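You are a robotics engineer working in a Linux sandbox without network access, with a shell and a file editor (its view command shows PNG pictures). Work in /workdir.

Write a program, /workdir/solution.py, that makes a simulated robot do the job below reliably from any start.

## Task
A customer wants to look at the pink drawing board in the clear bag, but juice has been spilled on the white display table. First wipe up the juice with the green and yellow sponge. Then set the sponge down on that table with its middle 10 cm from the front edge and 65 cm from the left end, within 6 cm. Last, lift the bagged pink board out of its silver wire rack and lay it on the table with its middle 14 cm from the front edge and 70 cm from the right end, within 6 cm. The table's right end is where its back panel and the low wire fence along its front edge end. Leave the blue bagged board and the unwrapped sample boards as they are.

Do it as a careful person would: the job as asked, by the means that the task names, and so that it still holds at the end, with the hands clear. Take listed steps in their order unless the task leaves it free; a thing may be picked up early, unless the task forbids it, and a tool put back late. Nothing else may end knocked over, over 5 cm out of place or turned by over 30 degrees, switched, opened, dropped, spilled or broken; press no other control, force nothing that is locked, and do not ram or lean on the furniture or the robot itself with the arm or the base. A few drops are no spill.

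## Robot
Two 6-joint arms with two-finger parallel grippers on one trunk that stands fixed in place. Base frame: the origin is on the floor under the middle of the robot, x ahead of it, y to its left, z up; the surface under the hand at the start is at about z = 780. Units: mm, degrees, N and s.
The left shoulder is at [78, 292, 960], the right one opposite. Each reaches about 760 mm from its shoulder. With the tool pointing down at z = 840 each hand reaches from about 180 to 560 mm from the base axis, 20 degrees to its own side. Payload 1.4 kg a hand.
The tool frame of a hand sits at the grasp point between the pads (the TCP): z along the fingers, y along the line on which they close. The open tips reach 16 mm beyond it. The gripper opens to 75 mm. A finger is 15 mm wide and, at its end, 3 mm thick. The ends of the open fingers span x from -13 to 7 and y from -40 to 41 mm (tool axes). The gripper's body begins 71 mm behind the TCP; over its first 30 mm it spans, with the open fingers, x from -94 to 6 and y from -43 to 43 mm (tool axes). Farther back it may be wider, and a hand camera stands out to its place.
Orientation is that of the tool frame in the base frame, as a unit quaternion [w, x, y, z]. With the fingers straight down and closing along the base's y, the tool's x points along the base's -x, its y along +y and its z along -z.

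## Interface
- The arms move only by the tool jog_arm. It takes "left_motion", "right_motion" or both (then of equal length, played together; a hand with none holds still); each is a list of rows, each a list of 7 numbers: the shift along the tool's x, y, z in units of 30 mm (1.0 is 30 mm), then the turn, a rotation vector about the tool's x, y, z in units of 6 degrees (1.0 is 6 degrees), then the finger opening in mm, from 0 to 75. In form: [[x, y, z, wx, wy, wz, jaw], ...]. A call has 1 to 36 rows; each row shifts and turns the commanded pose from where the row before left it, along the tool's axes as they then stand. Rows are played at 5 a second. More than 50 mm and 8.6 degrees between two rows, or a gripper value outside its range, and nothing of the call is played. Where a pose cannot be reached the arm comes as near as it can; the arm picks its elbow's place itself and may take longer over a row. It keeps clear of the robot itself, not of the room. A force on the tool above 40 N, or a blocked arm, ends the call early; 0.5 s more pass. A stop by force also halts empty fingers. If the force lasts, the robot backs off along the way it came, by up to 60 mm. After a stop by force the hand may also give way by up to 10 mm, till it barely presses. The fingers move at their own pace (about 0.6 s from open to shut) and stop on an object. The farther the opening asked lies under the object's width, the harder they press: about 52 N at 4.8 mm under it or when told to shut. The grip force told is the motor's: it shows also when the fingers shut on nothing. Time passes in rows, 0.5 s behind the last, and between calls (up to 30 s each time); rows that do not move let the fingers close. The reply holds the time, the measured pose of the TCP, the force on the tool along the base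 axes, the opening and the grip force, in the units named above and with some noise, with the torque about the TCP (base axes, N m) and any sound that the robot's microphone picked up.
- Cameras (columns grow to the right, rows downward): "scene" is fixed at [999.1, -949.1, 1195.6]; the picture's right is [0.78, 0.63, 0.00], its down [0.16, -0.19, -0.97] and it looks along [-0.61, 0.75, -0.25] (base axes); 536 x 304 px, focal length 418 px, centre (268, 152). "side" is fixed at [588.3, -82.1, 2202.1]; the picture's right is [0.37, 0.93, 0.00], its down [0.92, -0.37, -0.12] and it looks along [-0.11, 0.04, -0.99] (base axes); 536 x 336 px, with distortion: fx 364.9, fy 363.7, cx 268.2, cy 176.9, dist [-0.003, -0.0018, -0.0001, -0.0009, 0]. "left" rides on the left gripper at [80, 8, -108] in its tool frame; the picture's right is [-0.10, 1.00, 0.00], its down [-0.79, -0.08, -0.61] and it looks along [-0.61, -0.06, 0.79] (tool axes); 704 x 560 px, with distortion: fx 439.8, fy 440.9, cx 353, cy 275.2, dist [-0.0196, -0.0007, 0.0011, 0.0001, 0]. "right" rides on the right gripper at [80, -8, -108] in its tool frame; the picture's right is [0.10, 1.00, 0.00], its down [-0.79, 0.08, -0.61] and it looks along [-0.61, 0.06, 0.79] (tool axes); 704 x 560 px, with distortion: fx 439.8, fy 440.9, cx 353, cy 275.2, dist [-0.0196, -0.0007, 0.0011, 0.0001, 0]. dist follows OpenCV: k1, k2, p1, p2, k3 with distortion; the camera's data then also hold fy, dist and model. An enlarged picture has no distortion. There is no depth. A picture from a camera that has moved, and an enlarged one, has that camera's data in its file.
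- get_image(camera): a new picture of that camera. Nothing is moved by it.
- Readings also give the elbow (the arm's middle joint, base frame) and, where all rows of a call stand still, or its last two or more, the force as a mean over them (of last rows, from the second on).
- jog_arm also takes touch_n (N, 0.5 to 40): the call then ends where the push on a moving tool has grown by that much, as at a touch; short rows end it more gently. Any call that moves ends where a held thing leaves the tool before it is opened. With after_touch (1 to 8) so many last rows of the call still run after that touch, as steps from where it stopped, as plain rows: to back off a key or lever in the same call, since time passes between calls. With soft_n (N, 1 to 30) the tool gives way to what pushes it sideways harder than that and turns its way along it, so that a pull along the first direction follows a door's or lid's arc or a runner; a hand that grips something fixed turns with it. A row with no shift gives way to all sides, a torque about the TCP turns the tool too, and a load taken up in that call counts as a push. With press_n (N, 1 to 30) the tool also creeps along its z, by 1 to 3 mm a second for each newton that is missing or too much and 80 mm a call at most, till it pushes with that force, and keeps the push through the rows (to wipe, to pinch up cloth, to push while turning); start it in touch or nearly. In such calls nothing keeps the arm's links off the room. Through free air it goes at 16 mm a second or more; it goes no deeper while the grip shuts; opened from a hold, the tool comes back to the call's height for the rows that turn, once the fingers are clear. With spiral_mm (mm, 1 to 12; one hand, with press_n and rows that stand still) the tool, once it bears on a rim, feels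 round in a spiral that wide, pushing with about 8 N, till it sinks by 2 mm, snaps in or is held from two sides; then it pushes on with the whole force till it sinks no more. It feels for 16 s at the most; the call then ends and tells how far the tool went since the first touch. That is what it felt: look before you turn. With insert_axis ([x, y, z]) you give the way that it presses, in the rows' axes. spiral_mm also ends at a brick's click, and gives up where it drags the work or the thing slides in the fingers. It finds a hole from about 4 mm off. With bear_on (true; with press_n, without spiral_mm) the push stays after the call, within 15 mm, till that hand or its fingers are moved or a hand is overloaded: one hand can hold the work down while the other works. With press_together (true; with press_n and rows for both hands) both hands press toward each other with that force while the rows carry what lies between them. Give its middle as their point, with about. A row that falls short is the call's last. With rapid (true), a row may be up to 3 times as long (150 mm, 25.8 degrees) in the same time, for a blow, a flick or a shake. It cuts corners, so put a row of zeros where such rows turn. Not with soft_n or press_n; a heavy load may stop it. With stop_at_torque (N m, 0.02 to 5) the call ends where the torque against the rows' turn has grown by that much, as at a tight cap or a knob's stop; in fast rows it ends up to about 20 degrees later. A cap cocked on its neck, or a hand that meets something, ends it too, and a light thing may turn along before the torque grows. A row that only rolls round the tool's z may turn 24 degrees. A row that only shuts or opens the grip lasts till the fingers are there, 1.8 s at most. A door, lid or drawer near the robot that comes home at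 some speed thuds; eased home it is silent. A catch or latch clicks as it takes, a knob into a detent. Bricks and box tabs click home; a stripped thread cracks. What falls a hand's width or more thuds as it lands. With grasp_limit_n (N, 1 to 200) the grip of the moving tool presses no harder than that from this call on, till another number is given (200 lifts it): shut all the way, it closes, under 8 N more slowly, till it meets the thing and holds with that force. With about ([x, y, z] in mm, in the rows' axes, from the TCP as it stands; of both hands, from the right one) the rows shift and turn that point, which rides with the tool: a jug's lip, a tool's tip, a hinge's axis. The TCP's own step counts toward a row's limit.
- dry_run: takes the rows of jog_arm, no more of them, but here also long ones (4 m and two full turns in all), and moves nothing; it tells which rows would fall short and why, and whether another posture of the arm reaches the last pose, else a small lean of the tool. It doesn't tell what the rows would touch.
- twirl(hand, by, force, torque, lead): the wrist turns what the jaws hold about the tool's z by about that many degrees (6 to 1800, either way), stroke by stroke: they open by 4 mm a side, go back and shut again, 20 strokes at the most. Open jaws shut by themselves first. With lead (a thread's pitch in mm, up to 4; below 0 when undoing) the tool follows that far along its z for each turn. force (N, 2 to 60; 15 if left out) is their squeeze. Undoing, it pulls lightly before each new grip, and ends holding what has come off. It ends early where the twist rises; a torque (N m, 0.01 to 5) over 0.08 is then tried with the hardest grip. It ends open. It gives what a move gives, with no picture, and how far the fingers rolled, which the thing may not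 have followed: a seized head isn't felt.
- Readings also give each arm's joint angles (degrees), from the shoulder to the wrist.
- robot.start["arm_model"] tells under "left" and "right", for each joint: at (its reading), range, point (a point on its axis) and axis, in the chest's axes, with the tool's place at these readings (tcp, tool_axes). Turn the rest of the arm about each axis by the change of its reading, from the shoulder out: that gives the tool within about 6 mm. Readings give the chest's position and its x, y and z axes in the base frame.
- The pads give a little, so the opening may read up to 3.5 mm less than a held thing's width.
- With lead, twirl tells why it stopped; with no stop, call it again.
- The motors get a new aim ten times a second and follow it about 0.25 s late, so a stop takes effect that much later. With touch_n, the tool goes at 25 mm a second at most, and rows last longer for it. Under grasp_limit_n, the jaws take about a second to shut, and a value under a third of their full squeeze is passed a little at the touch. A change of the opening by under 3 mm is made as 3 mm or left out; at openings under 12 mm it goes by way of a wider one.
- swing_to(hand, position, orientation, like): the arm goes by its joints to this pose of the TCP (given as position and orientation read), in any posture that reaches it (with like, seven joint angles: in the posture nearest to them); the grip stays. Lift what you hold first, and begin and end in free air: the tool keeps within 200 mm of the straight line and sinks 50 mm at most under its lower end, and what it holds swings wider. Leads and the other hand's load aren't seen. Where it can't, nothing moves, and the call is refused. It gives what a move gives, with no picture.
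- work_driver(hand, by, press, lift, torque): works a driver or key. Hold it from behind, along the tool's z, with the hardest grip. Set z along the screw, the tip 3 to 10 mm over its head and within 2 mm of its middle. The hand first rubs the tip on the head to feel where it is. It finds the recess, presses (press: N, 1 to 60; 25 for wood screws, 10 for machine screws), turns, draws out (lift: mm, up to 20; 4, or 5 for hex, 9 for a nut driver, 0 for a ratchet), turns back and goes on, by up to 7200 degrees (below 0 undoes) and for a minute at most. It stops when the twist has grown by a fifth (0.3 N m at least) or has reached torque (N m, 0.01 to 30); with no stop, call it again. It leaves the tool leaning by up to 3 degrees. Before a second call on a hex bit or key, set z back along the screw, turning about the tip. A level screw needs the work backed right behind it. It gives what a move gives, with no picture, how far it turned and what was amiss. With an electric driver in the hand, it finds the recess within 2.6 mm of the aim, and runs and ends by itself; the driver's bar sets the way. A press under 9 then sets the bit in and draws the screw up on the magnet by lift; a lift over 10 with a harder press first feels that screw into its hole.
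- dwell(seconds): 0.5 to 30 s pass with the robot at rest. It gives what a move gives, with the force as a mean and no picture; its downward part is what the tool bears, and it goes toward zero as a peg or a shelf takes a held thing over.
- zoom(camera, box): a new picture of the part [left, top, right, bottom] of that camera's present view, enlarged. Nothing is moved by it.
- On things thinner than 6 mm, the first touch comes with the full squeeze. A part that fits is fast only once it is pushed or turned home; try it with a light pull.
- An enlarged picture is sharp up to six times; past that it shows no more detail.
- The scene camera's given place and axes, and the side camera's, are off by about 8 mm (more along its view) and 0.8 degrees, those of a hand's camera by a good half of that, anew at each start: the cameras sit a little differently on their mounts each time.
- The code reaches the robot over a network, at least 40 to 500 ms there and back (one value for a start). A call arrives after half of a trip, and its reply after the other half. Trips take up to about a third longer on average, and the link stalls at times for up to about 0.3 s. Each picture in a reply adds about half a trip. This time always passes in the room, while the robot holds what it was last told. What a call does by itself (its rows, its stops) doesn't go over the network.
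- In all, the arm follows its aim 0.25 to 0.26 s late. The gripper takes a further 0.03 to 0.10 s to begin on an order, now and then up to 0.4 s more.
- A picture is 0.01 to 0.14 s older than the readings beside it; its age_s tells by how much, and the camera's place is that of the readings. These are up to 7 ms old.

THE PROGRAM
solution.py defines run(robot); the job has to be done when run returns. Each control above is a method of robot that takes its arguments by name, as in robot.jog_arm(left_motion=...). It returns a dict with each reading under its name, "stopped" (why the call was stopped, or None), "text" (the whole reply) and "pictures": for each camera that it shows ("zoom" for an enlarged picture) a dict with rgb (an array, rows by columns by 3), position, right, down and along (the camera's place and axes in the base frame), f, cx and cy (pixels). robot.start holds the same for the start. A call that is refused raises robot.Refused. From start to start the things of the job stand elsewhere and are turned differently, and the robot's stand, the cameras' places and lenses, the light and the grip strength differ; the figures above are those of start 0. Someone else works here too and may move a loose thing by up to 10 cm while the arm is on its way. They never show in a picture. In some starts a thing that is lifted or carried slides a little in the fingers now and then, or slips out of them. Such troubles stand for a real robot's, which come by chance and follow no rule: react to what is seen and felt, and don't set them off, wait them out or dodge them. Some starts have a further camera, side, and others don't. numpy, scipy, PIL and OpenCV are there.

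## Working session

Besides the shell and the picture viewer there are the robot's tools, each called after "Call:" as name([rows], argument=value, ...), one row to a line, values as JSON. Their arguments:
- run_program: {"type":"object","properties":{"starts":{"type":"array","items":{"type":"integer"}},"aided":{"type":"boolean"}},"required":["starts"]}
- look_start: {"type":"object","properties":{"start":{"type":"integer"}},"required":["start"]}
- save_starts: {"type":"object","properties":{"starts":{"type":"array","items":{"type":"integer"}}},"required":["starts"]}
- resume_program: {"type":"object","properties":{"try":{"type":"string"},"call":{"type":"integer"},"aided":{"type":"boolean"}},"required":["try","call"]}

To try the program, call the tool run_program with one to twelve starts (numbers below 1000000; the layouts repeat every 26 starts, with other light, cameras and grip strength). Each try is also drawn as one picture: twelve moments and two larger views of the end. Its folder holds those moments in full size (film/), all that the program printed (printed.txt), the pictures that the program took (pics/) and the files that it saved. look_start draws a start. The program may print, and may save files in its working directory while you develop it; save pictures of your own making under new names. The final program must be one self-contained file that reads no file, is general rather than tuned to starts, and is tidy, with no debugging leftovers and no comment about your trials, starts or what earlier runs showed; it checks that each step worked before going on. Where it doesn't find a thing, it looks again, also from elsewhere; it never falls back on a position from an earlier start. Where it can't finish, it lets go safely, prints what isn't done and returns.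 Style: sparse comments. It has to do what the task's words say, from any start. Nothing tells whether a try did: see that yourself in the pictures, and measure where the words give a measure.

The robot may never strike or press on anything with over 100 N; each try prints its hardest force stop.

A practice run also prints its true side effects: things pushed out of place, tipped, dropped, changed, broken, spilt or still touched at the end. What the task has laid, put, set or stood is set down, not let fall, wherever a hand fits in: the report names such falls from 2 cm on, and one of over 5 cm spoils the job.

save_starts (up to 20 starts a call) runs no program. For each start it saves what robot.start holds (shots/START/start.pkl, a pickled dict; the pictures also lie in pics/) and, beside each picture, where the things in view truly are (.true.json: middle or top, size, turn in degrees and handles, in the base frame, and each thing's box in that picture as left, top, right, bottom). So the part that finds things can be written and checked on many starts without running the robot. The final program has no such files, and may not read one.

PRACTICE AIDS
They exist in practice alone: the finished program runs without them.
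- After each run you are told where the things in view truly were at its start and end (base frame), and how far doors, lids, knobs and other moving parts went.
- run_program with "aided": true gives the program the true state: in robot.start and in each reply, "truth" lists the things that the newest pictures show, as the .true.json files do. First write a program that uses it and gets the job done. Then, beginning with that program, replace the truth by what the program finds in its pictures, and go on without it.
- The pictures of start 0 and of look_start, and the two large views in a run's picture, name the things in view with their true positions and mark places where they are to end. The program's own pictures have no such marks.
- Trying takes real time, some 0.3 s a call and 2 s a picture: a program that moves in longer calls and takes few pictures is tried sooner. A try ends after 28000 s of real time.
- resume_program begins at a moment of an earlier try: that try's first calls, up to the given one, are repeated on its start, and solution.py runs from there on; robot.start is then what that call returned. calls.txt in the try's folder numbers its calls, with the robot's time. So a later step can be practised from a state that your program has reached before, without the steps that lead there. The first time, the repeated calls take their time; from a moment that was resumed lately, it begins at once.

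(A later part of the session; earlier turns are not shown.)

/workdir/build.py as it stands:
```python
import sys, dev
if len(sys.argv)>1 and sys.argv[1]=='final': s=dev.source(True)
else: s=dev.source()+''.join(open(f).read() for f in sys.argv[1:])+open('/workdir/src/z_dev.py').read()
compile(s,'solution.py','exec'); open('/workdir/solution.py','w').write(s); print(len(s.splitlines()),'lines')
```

Call:
run_program(starts=[39,48,11111,22223,33337,44449,55561,66673,77789,88801,99907,123457])

```text
start 39: the program ran to its end; ended at 221 s after 118 calls; force stops 0; side effects: none; picture: runs/041_start39/film.png
truly, at the start (base frame, mm): sponge middle [430.0, 388.0, 796.0]; display table front top [535.0, 400.0, 780.0], turned -90.0 degrees; bagged drawing board middle [418.0, -422.0, 908.0], turned -90.0 degrees
truly, at the end (base frame, mm): sponge middle [499.0, 449.0, 796.0]; display table front top [535.0, 400.0, 780.0], turned -90.0 degrees; bagged drawing board middle [527.0, 30.0, 798.0], turned 91.0 degrees; header card middle [516.0, 283.0, 794.0], turned to 0.8 degrees (shut 0.0, open 90.0)
truly, parts that move: header card turns from 0 (shut) to 90 (open) degrees: 14.2 at the start, -63 to 39.2 on the way, 0.8 at the end; eraser slider slides from 0 (shut) to 250 (open) mm: 0 at the start, 0 to 0 on the way, 0 at the end; doodle pad slider slides from 0 (shut) to 126 (open) mm: 0 at the start, 0 to 0 on the way, 0 at the end; eighth counting bead slides from 0 (shut) to 49 (open) mm: 0 at the start, 0 to 0 on the way, 0 at the end

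start 48: the program ran to its end; ended at 231 s after 132 calls; force stops 0; side effects: none; picture: runs/041_start48/film.png
truly, at the start (base frame, mm): sponge middle [439.0, 327.0, 796.0]; display table front top [535.0, 450.0, 780.0], turned -90.0 degrees; bagged drawing board middle [418.0, -373.0, 908.0], turned -90.0 degrees; three-hoop board rack middle [583.0, -416.0, 864.0], turned -90.0 degrees; small gift box lid middle [770.0, 25.0, 848.0], turned -86.0 degrees; small gift box middle [770.0, 25.0, 819.0], turned -86.0 degrees; carded letter set middle [406.0, -58.0, 524.0], turned -90.0 degrees; carded letter set middle [393.0, -54.0, 524.0], turned -90.0 degrees; carded letter set middle [381.0, -50.0, 524.0], turned -90.0 degrees; carded letter set middle [368.0, -58.0, 524.0], turned -90.0 degrees; carded letter set middle [356.0, -54.0, 524.0], turned -90.0 degrees; header card middle [421.0, -625.0, 922.0], turned to 15.3 degrees (shut 0.0, open 90.0); carded letter set middle [343.0, -50.0, 524.0], turned -90.0 degrees
truly, at the end (base frame, mm): sponge middle [502.0, 499.0, 796.0]; display table front top [535.0, 450.0, 780.0], turned -90.0 degrees; bagged drawing board middle [529.0, 77.0, 798.0], turned 92.0 degrees; header card middle [510.0, 330.0, 794.0], turned to 0.8 degrees (shut 0.0, open 90.0)
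truly, parts that move: header card turns from 0 (shut) to 90 (open) degrees: 15.3 at the start, -61.8 to 38.9 on the way, 0.8 at the end; eraser slider slides from 0 (shut) to 250 (open) mm: 0 at the start, 0 to 0 on the way, 0 at the end; doodle pad slider slides from 0 (shut) to 126 (open) mm: 0 at the start, 0 to 0 on the way, 0 at the end

start 11111: the program ran to its end; ended at 257 s after 132 calls; force stops 0; side effects: none; picture: runs/041_start11111/film.png
truly, at the start (base frame, mm): sponge middle [436.0, 346.0, 796.0]; display table front top [535.0, 450.0, 780.0], turned -90.0 degrees; bagged drawing board middle [418.0, -372.0, 908.0], turned -90.0 degrees; three-hoop board rack middle [583.0, -416.0, 864.0], turned -90.0 degrees; small gift box lid middle [770.0, 25.0, 848.0], turned -86.0 degrees; small gift box middle [770.0, 25.0, 819.0], turned -86.0 degrees; carded letter set middle [406.0, -58.0, 524.0], turned -90.0 degrees; carded letter set middle [393.0, -54.0, 524.0], turned -90.0 degrees; carded letter set middle [381.0, -50.0, 524.0], turned -90.0 degrees; carded letter set middle [368.0, -58.0, 524.0], turned -90.0 degrees; carded letter set middle [356.0, -54.0, 524.0], turned -90.0 degrees; header card middle [421.0, -624.0, 922.0], turned to 14.2 degrees (shut 0.0, open 90.0); carded letter set middle [343.0, -50.0, 524.0], turned -90.0 degrees
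truly, at the end (base frame, mm): sponge middle [507.0, 498.0, 796.0]; display table front top [535.0, 450.0, 780.0], turned -90.0 degrees; bagged drawing board middle [528.0, 66.0, 798.0], turned 91.0 degrees; header card middle [513.0, 319.0, 794.0], turned to 0.8 degrees (shut 0.0, open 90.0)
truly, parts that move: header card turns from 0 (shut) to 90 (open) degrees: 14.2 at the start, -69.3 to 38.9 on the way, 0.8 at the end; eraser slider slides from 0 (shut) to 250 (open) mm: 0 at the start, 0 to 0 on the way, 0 at the end; doodle pad slider slides from 0 (shut) to 126 (open) mm: 0 at the start, 0 to 0 on the way, 0 at the end

start 22223: the program ran to its end; ended at 250 s after 118 calls; force stops 0; side effects: none; picture: runs/041_start22223/film.png
truly, at the start (base frame, mm): sponge middle [439.0, 331.0, 796.0]; display table front top [535.0, 350.0, 780.0], turned -90.0 degrees; bagged drawing board middle [418.0, -472.0, 908.0], turned -90.0 degrees
truly, at the end (base frame, mm): sponge middle [499.0, 401.0, 796.0]; display table front top [535.0, 350.0, 780.0], turned -90.0 degrees; bagged drawing board middle [528.0, -26.0, 798.0], turned 98.0 degrees; header card middle [484.0, 224.0, 794.0], turned to 0.8 degrees (shut 0.0, open 90.0)
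truly, parts that move: header card turns from 0 (shut) to 90 (open) degrees: 14.2 at the start, -72.9 to 39.9 on the way, 0.8 at the end; eraser slider slides from 0 (shut) to 250 (open) mm: 0 at the start, 0 to 0 on the way, 0 at the end; doodle pad slider slides from 0 (shut) to 126 (open) mm: 0 at the start, 0 to 0 on the way, 0 at the end

start 33337: the program ran to its end; ended at 226 s after 118 calls; force stops 0; side effects: none; picture: runs/041_start33337/film.png
truly, at the start (base frame, mm): sponge middle [484.0, 380.0, 796.0]; display table front top [535.0, 400.0, 780.0], turned -90.0 degrees; bagged drawing board middle [418.0, -422.0, 908.0], turned -90.0 degrees
truly, at the end (base frame, mm): sponge middle [502.0, 449.0, 796.0]; display table front top [535.0, 400.0, 780.0], turned -90.0 degrees; bagged drawing board middle [527.0, 20.0, 798.0], turned 90.0 degrees; header card middle [518.0, 273.0, 794.0], turned to 0.8 degrees (shut 0.0, open 90.0)
truly, parts that move: eraser slider slides from 0 (shut) to 250 (open) mm: 0 at the start, 0 to 0 on the way, 0 at the end; header card turns from 0 (shut) to 90 (open) degrees: 14.2 at the start, -66.1 to 39.8 on the way, 0.8 at the end; doodle pad slider slides from 0 (shut) to 126 (open) mm: 0 at the start, 0 to 0 on the way, 0 at the end; eighth counting bead slides from 0 (shut) to 49 (open) mm: 0 at the start, 0 to 0 on the way, 0 at the end

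start 44449: the program ran to its end; ended at 260 s after 140 calls; force stops 0; side effects: none; picture: runs/041_start44449/film.png
truly, at the start (base frame, mm): sponge middle [437.0, 287.0, 796.0]; display table front top [535.0, 400.0, 780.0], turned -90.0 degrees; bagged drawing board middle [418.0, -422.0, 908.0], turned -90.0 degrees
truly, at the end (base frame, mm): sponge middle [501.0, 452.0, 796.0]; display table front top [535.0, 400.0, 780.0], turned -90.0 degrees; bagged drawing board middle [529.0, 28.0, 798.0], turned 91.0 degrees; header card middle [514.0, 281.0, 794.0], turned to 0.8 degrees (shut 0.0, open 90.0)
truly, parts that move: header card turns from 0 (shut) to 90 (open) degrees: 14.2 at the start, -77.5 to 38.2 on the way, 0.8 at the end; eraser slider slides from 0 (shut) to 250 (open) mm: 0 at the start, 0 to 0 on the way, 0 at the end; doodle pad slider slides from 0 (shut) to 126 (open) mm: 0 at the start, 0 to 0 on the way, 0 at the end

start 55561: the program ran to its end; ended at 199 s after 120 calls; force stops 0; side effects: none; picture: runs/041_start55561/film.png
truly, at the start (base frame, mm): sponge middle [480.0, 266.0, 796.0]; display table front top [535.0, 400.0, 780.0], turned -90.0 degrees; bagged drawing board middle [418.0, -422.0, 908.0], turned -90.0 degrees
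truly, at the end (base frame, mm): sponge middle [500.0, 450.0, 796.0]; display table front top [535.0, 400.0, 780.0], turned -90.0 degrees; bagged drawing board middle [528.0, 31.0, 798.0], turned 92.0 degrees; header card middle [511.0, 283.0, 794.0], turned to 0.8 degrees (shut 0.0, open 90.0)
truly, parts that move: header card turns from 0 (shut) to 90 (open) degrees: 14.2 at the start, -71.5 to 39.3 on the way, 0.8 at the end; eraser slider slides from 0 (shut) to 250 (open) mm: 0 at the start, 0 to 0 on the way, 0 at the end; doodle pad slider slides from 0 (shut) to 126 (open) mm: 0 at the start, 0 to 0 on the way, 0 at the end; eighth counting bead slides from 0 (shut) to 49 (open) mm: 0 at the start, 0 to 0 on the way, 0 at the end

start 66673: the program ran to its end; ended at 299 s after 170 calls; force stops 0; side effects: none; picture: runs/041_start66673/film.png
truly, at the start (base frame, mm): sponge middle [436.0, 346.0, 796.0]; display table front top [535.0, 450.0, 780.0], turned -90.0 degrees; bagged drawing board middle [418.0, -372.0, 908.0], turned -90.0 degrees; three-hoop board rack middle [583.0, -416.0, 864.0], turned -90.0 degrees; small gift box lid middle [770.0, 25.0, 848.0], turned -86.0 degrees; small gift box middle [770.0, 25.0, 819.0], turned -86.0 degrees; carded letter set middle [406.0, -58.0, 524.0], turned -90.0 degrees; carded letter set middle [393.0, -54.0, 524.0], turned -90.0 degrees; carded letter set middle [381.0, -50.0, 524.0], turned -90.0 degrees; carded letter set middle [368.0, -58.0, 524.0], turned -90.0 degrees; carded letter set middle [356.0, -54.0, 524.0], turned -90.0 degrees; carded letter set middle [343.0, -50.0, 524.0], turned -90.0 degrees; header card middle [421.0, -624.0, 922.0], turned to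 14.2 degrees (shut 0.0, open 90.0)
truly, at the end (base frame, mm): sponge middle [503.0, 498.0, 796.0]; display table front top [535.0, 450.0, 780.0], turned -90.0 degrees; bagged drawing board middle [428.0, -346.0, 892.0], turned -106.0 degrees
truly, parts that move: header card turns from 0 (shut) to 90 (open) degrees: 14.2 at the start, -71.8 to 14.2 on the way, -56.9 at the end; eraser slider slides from 0 (shut) to 250 (open) mm: 0 at the start, 0 to 0 on the way, 0 at the end; doodle pad slider slides from 0 (shut) to 126 (open) mm: 0 at the start, 0 to 0 on the way, 0 at the end; eighth counting bead slides from 0 (shut) to 49 (open) mm: 0 at the start, 0 to 0 on the way, 0 at the end
Not done: lay the board on the table, check the sponge's place (the board is not seen in its place).

start 77789: the program ran to its end; ended at 254 s after 142 calls; force stops 0; side effects: none; picture: runs/041_start77789/film.png
truly, at the start (base frame, mm): sponge middle [464.0, 349.0, 796.0]; display table front top [535.0, 450.0, 780.0], turned -90.0 degrees; bagged drawing board middle [418.0, -372.0, 908.0], turned -90.0 degrees; three-hoop board rack middle [583.0, -416.0, 864.0], turned -90.0 degrees; small gift box lid middle [770.0, 25.0, 848.0], turned -86.0 degrees; small gift box middle [770.0, 25.0, 819.0], turned -86.0 degrees; carded letter set middle [406.0, -58.0, 524.0], turned -90.0 degrees; carded letter set middle [393.0, -54.0, 524.0], turned -90.0 degrees; carded letter set middle [381.0, -50.0, 524.0], turned -90.0 degrees; carded letter set middle [368.0, -58.0, 524.0], turned -90.0 degrees; carded letter set middle [356.0, -54.0, 524.0], turned -90.0 degrees; header card middle [421.0, -624.0, 922.0], turned to 14.2 degrees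 (shut 0.0, open 90.0); carded letter set middle [343.0, -50.0, 524.0], turned -90.0 degrees
truly, at the end (base frame, mm): sponge middle [498.0, 506.0, 796.0]; display table front top [535.0, 450.0, 780.0], turned -90.0 degrees; bagged drawing board middle [529.0, 75.0, 798.0], turned 90.0 degrees; header card middle [521.0, 329.0, 794.0], turned to 0.8 degrees (shut 0.0, open 90.0)
truly, parts that move: header card turns from 0 (shut) to 90 (open) degrees: 14.2 at the start, -71 to 37.8 on the way, 0.8 at the end; eraser slider slides from 0 (shut) to 250 (open) mm: 0 at the start, 0 to 0 on the way, 0 at the end; doodle pad slider slides from 0 (shut) to 126 (open) mm: 0 at the start, 0 to 0 on the way, 0 at the end

start 88801: the program ran to its end; ended at 231 s after 121 calls; force stops 0; side effects: none; picture: runs/041_start88801/film.png
truly, at the start (base frame, mm): sponge middle [438.0, 474.0, 796.0]; display table front top [535.0, 450.0, 780.0], turned -90.0 degrees; bagged drawing board middle [418.0, -372.0, 908.0], turned -90.0 degrees; three-hoop board rack middle [583.0, -416.0, 864.0], turned -90.0 degrees; small gift box lid middle [770.0, 25.0, 848.0], turned -86.0 degrees; small gift box middle [770.0, 25.0, 819.0], turned -86.0 degrees; carded letter set middle [406.0, -58.0, 524.0], turned -90.0 degrees; carded letter set middle [393.0, -54.0, 524.0], turned -90.0 degrees; carded letter set middle [381.0, -50.0, 524.0], turned -90.0 degrees; carded letter set middle [368.0, -58.0, 524.0], turned -90.0 degrees; carded letter set middle [356.0, -54.0, 524.0], turned -90.0 degrees; carded letter set middle [343.0, -50.0, 524.0], turned -90.0 degrees; header card middle [421.0, -624.0, 922.0], turned to 14.2 degrees (shut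 0.0, open 90.0)
truly, at the end (base frame, mm): sponge middle [497.0, 501.0, 796.0]; display table front top [535.0, 450.0, 780.0], turned -90.0 degrees; bagged drawing board middle [530.0, 68.0, 798.0], turned 91.0 degrees; header card middle [518.0, 321.0, 794.0], turned to 0.8 degrees (shut 0.0, open 90.0)
truly, parts that move: header card turns from 0 (shut) to 90 (open) degrees: 14.2 at the start, -68.9 to 39.1 on the way, 0.8 at the end; eraser slider slides from 0 (shut) to 250 (open) mm: 0 at the start, 0 to 0 on the way, 0 at the end; doodle pad slider slides from 0 (shut) to 126 (open) mm: 0 at the start, 0 to 0 on the way, 0 at the end; eighth counting bead slides from 0 (shut) to 49 (open) mm: 0 at the start, 0 to 0 on the way, 0 at the end

start 99907: the program ran to its end; ended at 299 s after 134 calls; force stops 0; side effects: none; picture: runs/041_start99907/film.png
truly, at the start (base frame, mm): sponge middle [437.0, 287.0, 796.0]; display table front top [535.0, 400.0, 780.0], turned -90.0 degrees; bagged drawing board middle [418.0, -422.0, 908.0], turned -90.0 degrees
truly, at the end (base frame, mm): sponge middle [504.0, 454.0, 796.0]; display table front top [535.0, 400.0, 780.0], turned -90.0 degrees; bagged drawing board middle [530.0, 23.0, 798.0], turned 92.0 degrees; header card middle [511.0, 275.0, 794.0], turned to 0.8 degrees (shut 0.0, open 90.0)
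truly, parts that move: header card turns from 0 (shut) to 90 (open) degrees: 14.2 at the start, -76.4 to 38.7 on the way, 0.8 at the end; eraser slider slides from 0 (shut) to 250 (open) mm: 0 at the start, 0 to 0 on the way, 0 at the end; doodle pad slider slides from 0 (shut) to 126 (open) mm: 0 at the start, 0 to 0 on the way, 0 at the end; eighth counting bead slides from 0 (shut) to 49 (open) mm: 0 at the start, 0 to 0 on the way, 0 at the end

start 123457: the program ran to its end; ended at 229 s after 132 calls; force stops 0; side effects: none; picture: runs/041_start123457/film.png
truly, at the start (base frame, mm): sponge middle [436.0, 346.0, 796.0]; display table front top [535.0, 450.0, 780.0], turned -90.0 degrees; bagged drawing board middle [418.0, -372.0, 908.0], turned -90.0 degrees; three-hoop board rack middle [583.0, -416.0, 864.0], turned -90.0 degrees; small gift box lid middle [770.0, 25.0, 848.0], turned -86.0 degrees; small gift box middle [770.0, 25.0, 819.0], turned -86.0 degrees; carded letter set middle [406.0, -58.0, 524.0], turned -90.0 degrees; carded letter set middle [393.0, -54.0, 524.0], turned -90.0 degrees; carded letter set middle [381.0, -50.0, 524.0], turned -90.0 degrees; carded letter set middle [368.0, -58.0, 524.0], turned -90.0 degrees; carded letter set middle [356.0, -54.0, 524.0], turned -90.0 degrees; carded letter set middle [343.0, -50.0, 524.0], turned -90.0 degrees; header card middle [421.0, -624.0, 922.0], turned to 14.2 degrees (shut 0.0, open 90.0)
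truly, at the end (base frame, mm): sponge middle [506.0, 500.0, 796.0]; display table front top [535.0, 450.0, 780.0], turned -90.0 degrees; bagged drawing board middle [526.0, 78.0, 798.0], turned 89.0 degrees; header card middle [522.0, 331.0, 794.0], turned to 0.8 degrees (shut 0.0, open 90.0)
truly, parts that move: header card turns from 0 (shut) to 90 (open) degrees: 14.2 at the start, -69.1 to 36.8 on the way, 0.8 at the end; eraser slider slides from 0 (shut) to 250 (open) mm: 0 at the start, 0 to 0 on the way, 0 at the end; doodle pad slider slides from 0 (shut) to 126 (open) mm: 0 at the start, 0 to 0 on the way, 0 at the end; eighth counting bead slides from 0 (shut) to 49 (open) mm: 0 at the start, 0 to 0 on the way, 0 at the end
```

```bash
cd /workdir && ls runs/041_start66673 runs/041_start66673/pics && cat runs/041_start66673/printed.txt && cut -c1-220 runs/041_start66673/calls.txt | tail -95
```

```text
runs/041_start66673:
calls.txt
film
film.png
pics
printed.txt
solution.py

runs/041_start66673/pics:
000_left.json
000_left.png
000_right.json
000_right.png
000_scene.json
000_scene.png
000_side.json
000_side.png
009_right.json
009_right.png
011_right.json
011_right.png
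014_right.json
014_right.png
016_right.json
016_right.png
019_right.json
019_right.png
021_right.json
021_right.png
024_right.json
024_right.png
026_right.json
026_right.png
029_right.json
029_right.png
033_left.json
033_left.png
035_left.json
035_left.png
038_left.json
038_left.png
040_left.json
040_left.png
043_left.json
043_left.png
045_left.json
045_left.png
048_left.json
048_left.png
050_left.json
050_left.png
053_left.json
053_left.png
055_left.json
055_left.png
058_left.json
058_left.png
061_left.json
061_left.png
063_left.json
063_left.png
065_left.json
065_left.png
068_left.json
068_left.png
070_left.json
070_left.png
073_left.json
073_left.png
077_left.json
077_left.png
097_right.json
097_right.png
103_left.json
103_left.png
106_left.json
106_left.png
111_right.json
111_right.png
113_right.json
113_right.png
116_right.json
116_right.png
120_right.json
120_right.png
122_right.json
122_right.png
124_right.json
124_right.png
129_right.json
129_right.png
132_right.json
132_right.png
135_right.json
135_right.png
137_right.json
137_right.png
142_right.json
142_right.png
145_right.json
145_right.png
147_right.json
147_right.png
152_right.json
152_right.png
156_left.json
156_left.png
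158_left.json
158_left.png
161_left.json
161_left.png
163_left.json
163_left.png
165_left.json
165_left.png
167_left.json
167_left.png
176_left.json
176_left.png
178_left.json
178_left.png
180_left.json
180_left.png
182_left.json
182_left.png
184_left.json
184_left.png
186_left.json
186_left.png
192_left.json
192_left.png
194_left.json
194_left.png
196_left.json
196_left.png
198_left.json
198_left.png
200_left.json
200_left.png
203_left.json
203_left.png
Not done: lay the board on the table, check the sponge's place (the board is not seen in its place).
76 146.8 s get_image
77 149.2 s jog_arm
78 151.0 s jog_arm
79 152.6 s jog_arm
80 156.0 s jog_arm
81 156.4 s get_image
82 157.9 s jog_arm
83 160.6 s jog_arm
84 160.8 s get_image
85 166.4 s jog_arm
86 171.3 s jog_arm
87 171.6 s get_image
88 174.0 s jog_arm
89 174.3 s get_image
90 176.2 s jog_arm
91 177.2 s jog_arm
92 177.5 s get_image
93 179.7 s jog_arm
94 181.5 s jog_arm
95 181.8 s get_image
96 183.9 s jog_arm
97 184.2 s get_image
98 187.1 s jog_arm
99 187.3 s get_image
100 192.1 s jog_arm
101 193.7 s jog_arm
102 195.8 s jog_arm
103 196.1 s get_image
104 197.9 s jog_arm
105 199.8 s jog_arm
106 200.1 s get_image
107 202.5 s jog_arm
108 202.8 s get_image
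109 204.7 s jog_arm
110 204.9 s get_image
111 210.7 s jog_arm
112 212.3 s jog_arm
113 213.7 s jog_arm
114 214.0 s get_image
115 215.7 s jog_arm
116 217.8 s jog_arm
117 218.0 s get_image
118 220.4 s jog_arm
119 220.7 s get_image
120 225.5 s jog_arm
121 227.1 s jog_arm
122 229.0 s jog_arm
123 229.3 s get_image
124 230.9 s jog_arm
125 234.3 s jog_arm
126 235.4 s jog_arm
127 235.7 s get_image
128 237.3 s jog_arm
129 237.7 s get_image
130 239.6 s jog_arm
131 240.0 s get_image
132 241.7 s jog_arm
133 242.1 s get_image
134 243.7 s jog_arm
135 244.0 s get_image
136 245.7 s jog_arm
137 245.9 s get_image
138 251.2 s jog_arm
139 259.3 s jog_arm
140 260.3 s jog_arm
141 261.2 s jog_arm
142 266.2 s jog_arm
143 268.0 s jog_arm
144 268.3 s get_image
145 270.2 s jog_arm
146 270.4 s get_image
147 272.4 s jog_arm
148 272.6 s get_image
149 274.4 s jog_arm
150 274.6 s get_image
151 276.2 s jog_arm
152 276.4 s get_image
153 278.1 s jog_arm
154 278.4 s get_image
155 279.9 s jog_arm
156 281.6 s jog_arm
157 285.6 s jog_arm
158 287.3 s jog_arm
159 287.6 s get_image
160 289.3 s jog_arm
161 289.6 s get_image
162 291.6 s jog_arm
163 291.8 s get_image
164 293.6 s jog_arm
165 293.9 s get_image
166 295.5 s jog_arm
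167 295.8 s get_image
168 297.6 s jog_arm
169 297.8 s get_image
170 299.1 s jog_arm
```

View /workdir/runs/041_start66673/film.png

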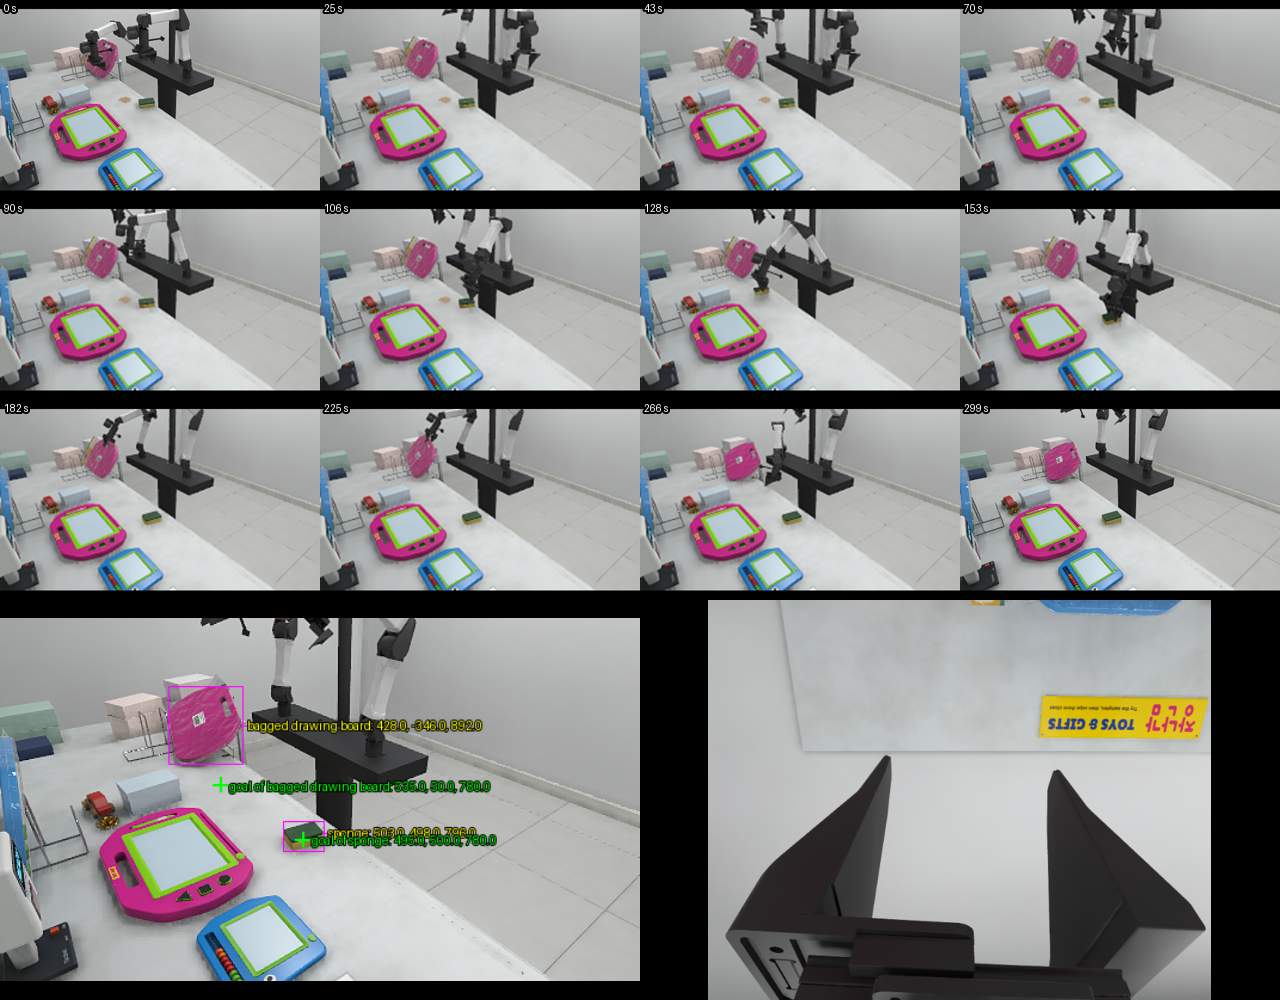

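```bash
cd /workdir && python - <<'E'
import cv2,numpy as np,glob
fs=[f for f in sorted(glob.glob('runs/041_start66673/pics/*_right.png')) if int(f.split('/')[-1][:3])>=111]
fs+=['runs/041_start66673/pics/156_left.png','runs/041_start66673/pics/176_left.png']
ims=[]
for f in fs:
    im=cv2.resize(cv2.imread(f),(352,280)); cv2.putText(im,f.split('/')[-1],(5,20),0,0.6,(0,255,255),2); ims.append(im)
while len(ims)%4: ims.append(np.zeros_like(ims[0]))
cv2.imwrite('/tmp/s.png',np.vstack([np.hstack(ims[i:i+4]) for i in range(0,len(ims),4)]))
print(len(fs))
E
ls runs/041_start66673/film; cat dev.py | head -60; cat src/z_dev.py
```

```text
16
00_0s.png
01_25s.png
02_43s.png
03_70s.png
04_90s.png
05_106s.png
06_128s.png
07_153s.png
08_182s.png
09_225s.png
10_266s.png
11_299s.png
import sys, pickle, glob, re, time, numpy as np
np.set_printoptions(precision=1,suppress=True,linewidth=220)
def source(final=False):
    s=''.join(open(f).read() for f in sorted(glob.glob('/workdir/src/[a-y]_*.py')))
    if final: s=''.join(l for l in s.splitlines(True) if '#DBG' not in l)
    return s
def note(*a): print(*a)
exec(compile(source(),'src','exec'))
class Fake:
    def __init__(s,start): s.start=start
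def things(r): return {x['name']:x for x in r['truth']}
def survey007():
    for run in sorted(glob.glob('/workdir/runs/007*')):
        try: L=pickle.load(open(run+'/log.pkl','rb'))
        except Exception as e: continue
        if L[-1][0]!='start': continue
        st=L[-1][2]
        arms={s:Arm(Fake(st),s) for s in('left','right')}; V=[]
        for i in range(22):
            tag,cam,r,last=L[i]; arms[cam].read(last); V.append(View(arms[cam],r['pictures'][cam]))
        yield run[-7:],things(st),arms,V
def topview(v,x0,x1,y0,y1,z=0,res=1.,marks=100):
    import cv2
    xs,ys=np.arange(x1,x0,-res),np.arange(y1,y0,-res); im,ok=v.sample(v.rgb,grid(xs,ys,z))
    if marks:
        for x in range(int(np.ceil(x0/marks))*marks,int(x1),marks):
            r=int((x1-x)/res); cv2.putText(im,str(x),(0,r),0,0.4,(255,0,0),1)
            for y in range(int(np.ceil(y0/marks))*marks,int(y1),marks):
                c=int((y1-y)/res); cv2.drawMarker(im,(c,r),(255,0,0),cv2.MARKER_CROSS,5); cv2.putText(im,str(y),(c-10,12),0,0.4,(255,0,0),1)
    return im
from tools import sheet
def load_log(run):
    d=sorted(glob.glob('/workdir/runs/%s*'%run))[0] if not run.startswith('/') else run
    return pickle.load(open(d+'/log.pkl','rb'))
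def pics(run):
    return [(e[3],e[1]['camera'],list(e[2]['pictures'].values())[0],e[2]) for e in load_log(run) if e[0] in('get_image','zoom')]
def show(run,lo=0,hi=9999,cols=4,scale=0.5,path='/workdir/view/a.png'):
    P=[p for p in pics(run) if lo<=p[0]<=hi]; sheet([p[2]['rgb'] for p in P],cols,path,[p[0] for p in P],scale)
def replay(run):
    """arms (calibrated on the first 2 surveys) and all hand views of a run, by call number"""
    import io, contextlib
    L=load_log(run); st=L[0][1]; arms={s:Arm(Fake(st),s) for s in('left','right')}; V={}; T={}
    for e in L[1:]:
        if len(e)<4 or not isinstance(e[2],dict): continue
        name,k,r,n=e
        if 'left_position' in r:
            for a in arms.values(): a.read(r)
        if name=='get_image' and k['camera'] in arms:
            V[n]=View(arms[k['camera']],r['pictures'][k['camera']])
            if 'truth' in r: T[n]=things(r)
    with contextlib.redirect_stdout(io.StringIO()):
        for s,a in arms.items(): calibrate(a,[v for v in V.values() if v.arm is a][:len(SURVEY[s])])
    return arms,V,T
def overlay(v,pose=None,mask=None,corners=None):
    im=v.rgb.copy()
    if mask is not None: cv2.drawContours(im,cv2.findContours(mask.astype('u1'),cv2.RETR_LIST,cv2.CHAIN_APPROX_NONE)[0],-1,(0,255,0),1)
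    if pose is not None:
        P=v.project(apply(pose,slab(BOARD_OUTLINE,27)+[0,0,4.5] if corners is None else corners))
        cv2.polylines(im,[cv2.convexHull(np.round(P).astype('i4'))],True,(0,0,255),1)
    return im


import pickle, traceback, time as _time
np.set_printoptions(precision=1, suppress=True, linewidth=250)
_dbg = open('dbg.txt', 'w'); _log = []; _state = {'n': 0}
def note(*a):
    print('[%d]' % _state['n'], *a, file=_dbg, flush=True)
def keep(tag, *a):
    _log.append((tag, *a))
def told(*names):
    for t in _state.get('truth', []):
        if t['name'] in names:
            note('   truth', {k: v for k, v in t.items() if k not in ('box', 'size')})
def inhand(arm):
    arm.look()
    for t in _state.get('truth', []):
        if t['name'] == 'bagged drawing board':
            note('   inhand', apply(inverse(arm.reading), t['centre']), 'w', arm.width, t['centre'], t.get('yaw'), t.get('tilt'), t.get('foot_top_z'), [h.get('now') for h in _state['truth'] if h['name'] == 'header card'])
def true_of(name):
    return [t for t in _state['all'].values() if t['name'] == name][0]
class Recorder:
    def __init__(s, robot):
        s._r = robot; s.start = robot.start; s.Refused = robot.Refused
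        _state['all'] = {t['name']: t for t in robot.start.get('truth', [])}
        _log.append(('start', robot.start))
    def __getattr__(s, name):
        def call(**k):
            r = getattr(s._r, name)(**k); _state['n'] += 1
            if r.get('pictures') and 'truth' in r:
                _state['truth'] = r['truth']; _state['all'].update({t['name']: t for t in r['truth']})
            extra = [l for l in r['text'].split('\n') if name == 'jog_arm' and not l.startswith(('left_', 'right_', 'clock', 'chest')) and 'joints allow' not in l]
            if extra: note('   text', extra)
            _log.append((name, k, r, _state['n']))
            return r
        return call
_run = run
def run(robot):
    try:
        _run(Recorder(robot))
    except Exception:
        note(traceback.format_exc()); print(traceback.format_exc()[-600:])
    finally:
        note('cpu', _time.process_time())
        pickle.dump(_log, open('log.pkl', 'wb'))
```

View /tmp/s.png

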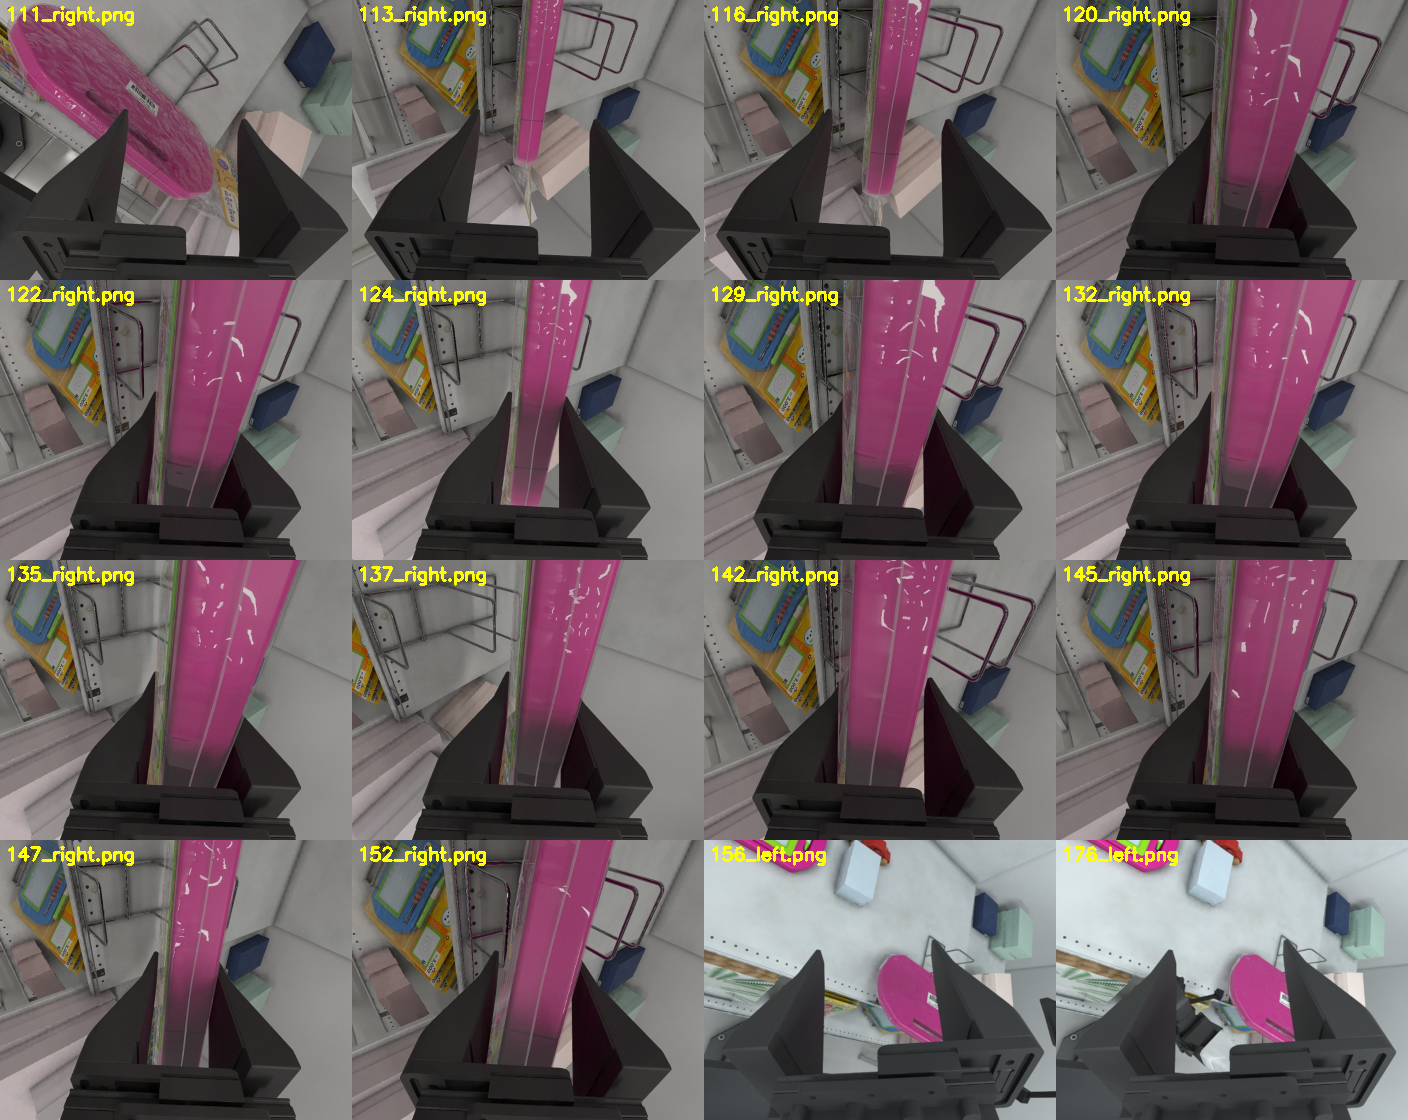

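```bash
cd /workdir && grep -n "DBG" src/*.py | cut -c1-210; cat dbg.sh; cat sum.py; python build.py
```

```text
src/a_base.py:214:            note(self.side, 'play', len(rows), options, 'p', self.pose[:3, 3], 'err', difference(self.target, self.pose), 'q', self.joints, 'F', self.force, 'w', self.width, stopped or '')  #D
src/a_base.py:227:                    note('unreachable', pose[:3, 3], joints, room)  #DBG
src/b_calib.py:110:    note('phases', (values[15:] - values[14] + 12.5) % 25 - 12.5, 'front', values[12:15])  #DBG
src/b_calib.py:113:    note(arm.side, 'calibrated', 'cost', round(fit.cost, 1), fit.x[:15], 'tips', fit.fun[13:17] * 2, [(len(n), float(np.abs(v.project(np.outer(o + n * HOLE_PITCH, [0, 1, 0]) + [HOLE_INSET, 0,
src/c_find.py:125:    note('sponge', [(round(m, 1), p[:3, 3], round(np.degrees(np.arctan2(p[1, 0], p[0, 0]))), w) for m, p, w, h in found])  #DBG
src/c_find.py:152:    note('board', pose[:3, 3], 'axes', pose[:3, 0] * 57.3, pose[:3, 2] * 57.3, 'misfit', round(np.median(misses), 1), 'score', round(score, 2))  #DBG
src/d_job.py:85:            note(arm.side, 'ends', ends)  #DBG
src/d_job.py:102:        note('goals', self.sponge_goal, self.board_goal)  #DBG
src/d_job.py:129:            told('sponge')  #DBG
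src/d_job.py:164:            told('sponge')  #DBG
src/d_job.py:167:            note('SNAG?')  #DBG
src/d_job.py:178:                note('SLIPPED sponge')  #DBG
src/d_job.py:200:            note('wet', left_over.sum() * 4, clear.mean())  #DBG
src/d_job.py:208:        note('spill', wet.min(0), wet.max(0))  #DBG
src/d_job.py:219:                told('sponge')  #DBG
src/d_job.py:232:            told('bagged drawing board', 'three-hoop board rack')  #DBG
src/d_job.py:247:            told('bagged drawing board')  #DBG
src/d_job.py:270:            inhand(arm)  #DBG
src/d_job.py:275:                inhand(arm); note('slid', round(slid, 1))  #DBG
src/d_job.py:280:            note('REGRASP')  #DBG
src/d_job.py:282:            inhand(arm)  #DBG
src/d_job.py:284:            inhand(arm)  #DBG
src/d_job.py:286:            inhand(arm); note('left', self.slide_since(width))  #DBG
src/d_job.py:301:        told('bagged drawing board')  #DBG
src/d_job.py:305:        note('held', difference(HANDLE, held))  #DBG
src/d_job.py:312:        inhand(arm)  #DBG
src/d_job.py:317:        inhand(arm)  #DBG
src/d_job.py:319:        inhand(arm)  #DBG
src/d_job.py:327:        self.left.look(); told('bagged drawing board')  #DBG
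src/d_job.py:331:        self.left.look(); told('bagged drawing board')  #DBG
src/d_job.py:375:                note('SLIPPED board')  #DBG
src/d_job.py:411:            note(traceback.format_exc())  #DBG
#!/bin/bash
# dbg.sh run from-pattern
sed -n "/$2/,\$p" runs/$1/dbg.txt | sed -E "s/'name': //; s/bagged drawing //; s/'centre': //; s/\.0([],])/\1/g; s/np.float64//g; s/, 'corners.*//; s/, 'moves.*'now'//; s/, 'shut_open.*//; s/ +/ /g; s/\[ /[/g; s/ q \[[^]]*\]//; s/ \{\}//" | cut -c1-${3:-150}
import sys,glob,re
from dev import *
for d in sorted(glob.glob('/workdir/runs/%s*'%sys.argv[1]),key=lambda d:int(d.split('start')[-1])):
    t=open(d+'/dbg.txt').read(); L=load_log(d); T={}
    for e in L:
        r=e[1] if e[0]=='start' else e[2]
        if isinstance(r,dict):
            for x in r.get('truth',[]): T[x['name']]=x
    c=lambda n:np.array(T[n].get('centre',T[n].get('top')))[:2]
    o=c('display table front')-[140,400] if 'display table front' in T else None
    ends=re.findall(r'goals (\[.*\]) (\[.*\])',t); g=[np.array(x.strip('[]').split(),float)[1] for x in ends[0]] if ends else [np.nan]*2
    print(d.split('start')[-1],'cost',re.findall(r'cost (\S+)',t),end=' ')
    if o is not None:
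        print('stand',o-[395,0],'enderr',np.round(np.array(g)-o[1]-[450,0]),'sponge',c('sponge')-o-[100,450],'board',c('bagged drawing board')-o-[140,0],T['bagged drawing board'].get('yaw'),end=' ')
    print('slips',t.count('SLIPPED'),'regrasps',t.count('REGRASP'),'snags',t.count('SNAG'),'wet',re.findall(r'wet (\d+)',t),'inhand',[int(float(x.split()[2])) for x in re.findall(r'inhand \[(.*?)\]',t)],'rot',[x.split()[4] for x in re.findall(r'held \[(.*?)\]',t)],re.findall(r'\n\S*(?:Trouble|Slipped|Error|Refused): (.*)',t),'leant',re.findall(r'leant.*?(\d+) N',t),'drag',[int(float(x)) for x in re.findall(r"centre': \[(\S+),",t[t.find("grasp_limit_n': 4}"):]) ][:3],'stops',len(re.findall(r"play .*(stopped|out of reach)",t)))
1023 lines
```

Call:
run_program(starts=[66673], aided=true)

```text
start 66673: the program ran to its end; ended at 210 s after 116 calls; force stops 0; side effects: board front was dropped, not set down; bagged drawing board was let fall 13 cm into its place; picture: runs/042_start66673/film.png
truly, at the start (base frame, mm): sponge middle [436.0, 346.0, 796.0]; display table front top [535.0, 450.0, 780.0], turned -90.0 degrees; bagged drawing board middle [418.0, -372.0, 908.0], turned -90.0 degrees; three-hoop board rack middle [583.0, -416.0, 864.0], turned -90.0 degrees; small gift box lid middle [770.0, 25.0, 848.0], turned -86.0 degrees; small gift box middle [770.0, 25.0, 819.0], turned -86.0 degrees; carded letter set middle [406.0, -58.0, 524.0], turned -90.0 degrees; carded letter set middle [393.0, -54.0, 524.0], turned -90.0 degrees; carded letter set middle [381.0, -50.0, 524.0], turned -90.0 degrees; carded letter set middle [368.0, -58.0, 524.0], turned -90.0 degrees; carded letter set middle [356.0, -54.0, 524.0], turned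 -90.0 degrees; carded letter set middle [343.0, -50.0, 524.0], turned -90.0 degrees; header card middle [421.0, -624.0, 922.0], turned to 14.2 degrees (shut 0.0, open 90.0)
truly, at the end (base frame, mm): sponge middle [504.0, 498.0, 796.0]; display table front top [535.0, 450.0, 780.0], turned -90.0 degrees; bagged drawing board middle [420.0, -317.0, 880.0], turned -94.0 degrees; header card middle [390.0, -547.0, 929.0], turned to -59.0 degrees (shut 0.0, open 90.0); three-hoop board rack middle [582.0, -410.0, 864.0], turned -86.0 degrees
truly, parts that move: header card turns from 0 (shut) to 90 (open) degrees: 14.2 at the start, -59 to 14.2 on the way, -59 at the end; eraser slider slides from 0 (shut) to 250 (open) mm: 0 at the start, 0 to 0 on the way, 0 at the end; doodle pad slider slides from 0 (shut) to 126 (open) mm: 0 at the start, 0 to 0 on the way, 0 at the end; eighth counting bead slides from 0 (shut) to 49 (open) mm: 0 at the start, 0 to 0 on the way, 0 at the end
Not done: lay the board on the table, check the sponge's place (the right arm was stopped: out of reach).
The hands are not clear (a pose is out of the right arm's reach).
```

```bash
cd /workdir && ./dbg.sh 042_start66673 "] board " 230 | tail -70
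```

```text
[87] board [25.5 -373.4 129.9] axes [0.3 57.3 -0.7] [45.2 0.2 35.2] misfit 0.7 score 0.74
[87] truth {'board', [418, -372, 908], 'yaw': -90, 'tilt': 128, 'foot_top_z': [782, 1033]}
[87] truth {'three-hoop board rack', [583, -416, 864], 'yaw': -90, 'tilt': 0, 'foot_top_z': [780, 949]}
[88] right play 7 p [-128.1 -377.1 326.8] err [0.9 0. -1.1 0.5 -0.1 0.1] F [0.8 -1.9 4.8] w 75.0 
[89] board [25.7 -373.6 129.8] axes [0.2 57.3 -0.4] [45.1 0.1 35.3] misfit 0.4 score 0.74
[89] truth {'board', [418, -372, 908], 'yaw': -90, 'tilt': 128, 'foot_top_z': [782, 1033]}
[90] right play 5 p [-93.1 -379.3 280.8] err [0.9 -0.4 -3.6 -0.3 -0.1 -0.4] F [-0.6 -1.5 2.8] w 75.0 
[91] right play 1 p [-89.8 -379.4 277.2] err [0.8 0.1 1.3 0.3 0.1 0.3] F [-1.1 0. 1.1] w 75.0 
[92] board [25.8 -373.7 129.8] axes [0.3 57.3 -0.7] [45. 0.2 35.4] misfit 0.5 score 0.76
[92] truth {'board', [418, -372, 908], 'yaw': -90, 'tilt': 128, 'foot_top_z': [782, 1033]}
[93] right play 6 p [-35.7 -379.1 209.6] err [1.3 1.1 -0.1 -0.1 -0. 0.1] F [-1.2 -0.8 1.3] w 75.0 
[94] right play 3 {'grasp_limit_n': 200} p [-36.1 -379.5 208. ] err [1. -0.2 0.9 0.2 0. 0.3] F [-0.4 -1.1 2.8] w 35.2 
[96] inhand [8.2 -7.7 107.3] w 35.2 [418, -372, 908] -90.0 128 [782, 1033] [14]
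[97] right play 6 p [-32.5 -369.7 249.3] err [1. -33.4 9.2 7. 0.1 1.2] F [-2.1 1.3 -10.5] w 35.2 
[99] inhand [6.9 -10.1 107.4] w 35.2 [417, -362, 946] -91.0 126 [815, 1077] [1.8]
[99] slid 0.0
[100] text ['heard: thud', 'stopped in row 7 (right hand): the held thing left the tool; the commanded pose is now the measured one']
[100] right play 7 p [-18. -347.8 370.8] err [-2.3 -10.3 0.9 2.2 -1. 0.2] F [0.1 -1.2 0. ] w 0.0 stopped in row 7 (right hand): the held thing left the tool; the commanded pose is now the measured one
[100] SLIPPED board
[101] right play 13 p [14.7 -211.5 497.8] err [2.7 0.3 -0. -0.1 0.5 0.2] F [-2.3 -2.3 -4.7] w 75.0 
[102] left play 1 p [-43.8 161.3 516.4] err [-0.4 0.5 2.4 0.1 -0.5 0. ] F [0.2 0.4 -0.1] w 75.0 
[103] board [110.3 167. 19.2] axes [-35. -45.4 -0.1] [-7.8 6.2 -56.4] misfit 2.1 score 0.19
[104] left play 3 p [-7.5 251.7 474.3] err [-0.9 1.5 -0. 0.3 0.1 0.1] F [1.5 -0.5 2.8] w 75.0 
[105] board [28.3 -94.7 22.6] axes [4.2 -57.1 -0.1] [34.3 2.6 -45.8] misfit 0.6 score 0.32
[106] left play 4 p [-78.9 140.1 532.8] err [-1.3 -0.1 5.4 0.4 -0.6 0. ] F [-0.9 -2.3 1.9] w 75.0 
[107] board [182.2 40.9 7. ] axes [-22.4 -52. 8.8] [-7.6 -6.2 -56.4] misfit 5.7 score 0.07
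[108] left play 3 p [-34.3 216.5 494.1] err [-0.1 1.9 1.8 0. -0.2 -0.1] F [-0.4 -1.8 2.6] w 75.0 
[109] board [176.7 32.4 -1.7] axes [-18.2 -54.3 0.5] [3.2 -1.6 -57.2] misfit 5.7 score 0.14
[110] left play 2 p [-46.2 216.3 531.7] err [-2.6 -1.3 4.8 0.6 -0.9 0.2] F [0.9 2.3 -4.4] w 75.0 
[111] board [70.6 -120.6 28.5] axes [-15.2 -33.3 44.1] [-30.8 -32.8 -35.4] misfit 0.6 score 0.26
[112] left play 3 p [-24. 302. 493.3] err [-0.8 0.7 1.4 0.1 -0.2 0.1] F [-2.2 -1. -5. ] w 75.0 
[113] board [47.3 1.2 15.5] axes [14.1 -55.5 -0.7] [-0.5 0.6 -57.3] misfit 6.0 score 0.14
[114] right play 20 p [-32.9 -360.4 433.4] err [1.7 0.8 0.4 -0.3 0.2 -0.9] F [0. 1.9 -0.3] w 75.0 
[115] board [50.1 -328.8 97.9] axes [1.7 55.5 -14. ] [23.9 12.1 50.7] misfit 1.1 score 0.95
[115] truth {'board', [420, -317, 880], 'yaw': -94, 'tilt': 157, 'foot_top_z': [758, 1001]}
[115] truth {'three-hoop board rack', [582, -410, 864], 'yaw': -86, 'tilt': 0, 'foot_top_z': [780, 949]}
[116] text ["right hand out of reach, approached as far as the arm can: row 9 (row 9: the arm would meet the robot's body; short by 3.0 mm and 1.0 degrees)"]
[116] right play 10 p [-175.8 -303. 222. ] err [-4.1 21.1 -9.5 2.5 3.3 4.8] F [-0.3 -1. 3. ] w 75.0 out of reach
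[116] Traceback (most recent call last):
 File "solution.py", line 971, in run
 step()
 ~~~~^^
 File "solution.py", line 934, in lay_board
 self.lift_board()
 ~~~~~~~~~~~~~~~^^
 File "solution.py", line 827, in lift_board
 grasp = first((self.reach_board() for _ in range(4)), "a steady hold on the board") @ HANDLE
 ~~~~~^^^^^^^^^^^^^^^^^^^^^^^^^^^^^^^^^^^^^^^^^^^^^^^^^^^^^^^^^^^^^^^^^^^^^^
 File "solution.py", line 624, in first
 for result in results:
 ^^^^^^^
 File "solution.py", line 827, in <genexpr>
 grasp = first((self.reach_board() for _ in range(4)), "a steady hold on the board") @ HANDLE
 ~~~~~~~~~~~~~~~~^^
 File "solution.py", line 806, in reach_board
 arm.swing(hover)
 ~~~~~~~~~^^^^^^^
 File "solution.py", line 244, in swing
 self.expect_free(self.play(postures + [way[-1]]))
 ~~~~~~~~~~~~~~~~^^^^^^^^^^^^^^^^^^^^^^^^^^^^^^^^^
 File "solution.py", line 263, in expect_free
 raise Trouble("the %s arm was stopped: %s" % (self.side, stopped))
<run_path>.Trouble: the right arm was stopped: out of reach

[116] unreachable [-193.6 -301.4 230.9] [-116.5 -47.6 147.9 112.8 29.9 -50.8] -24.809391787311142
[116] cpu 9.382383617
```

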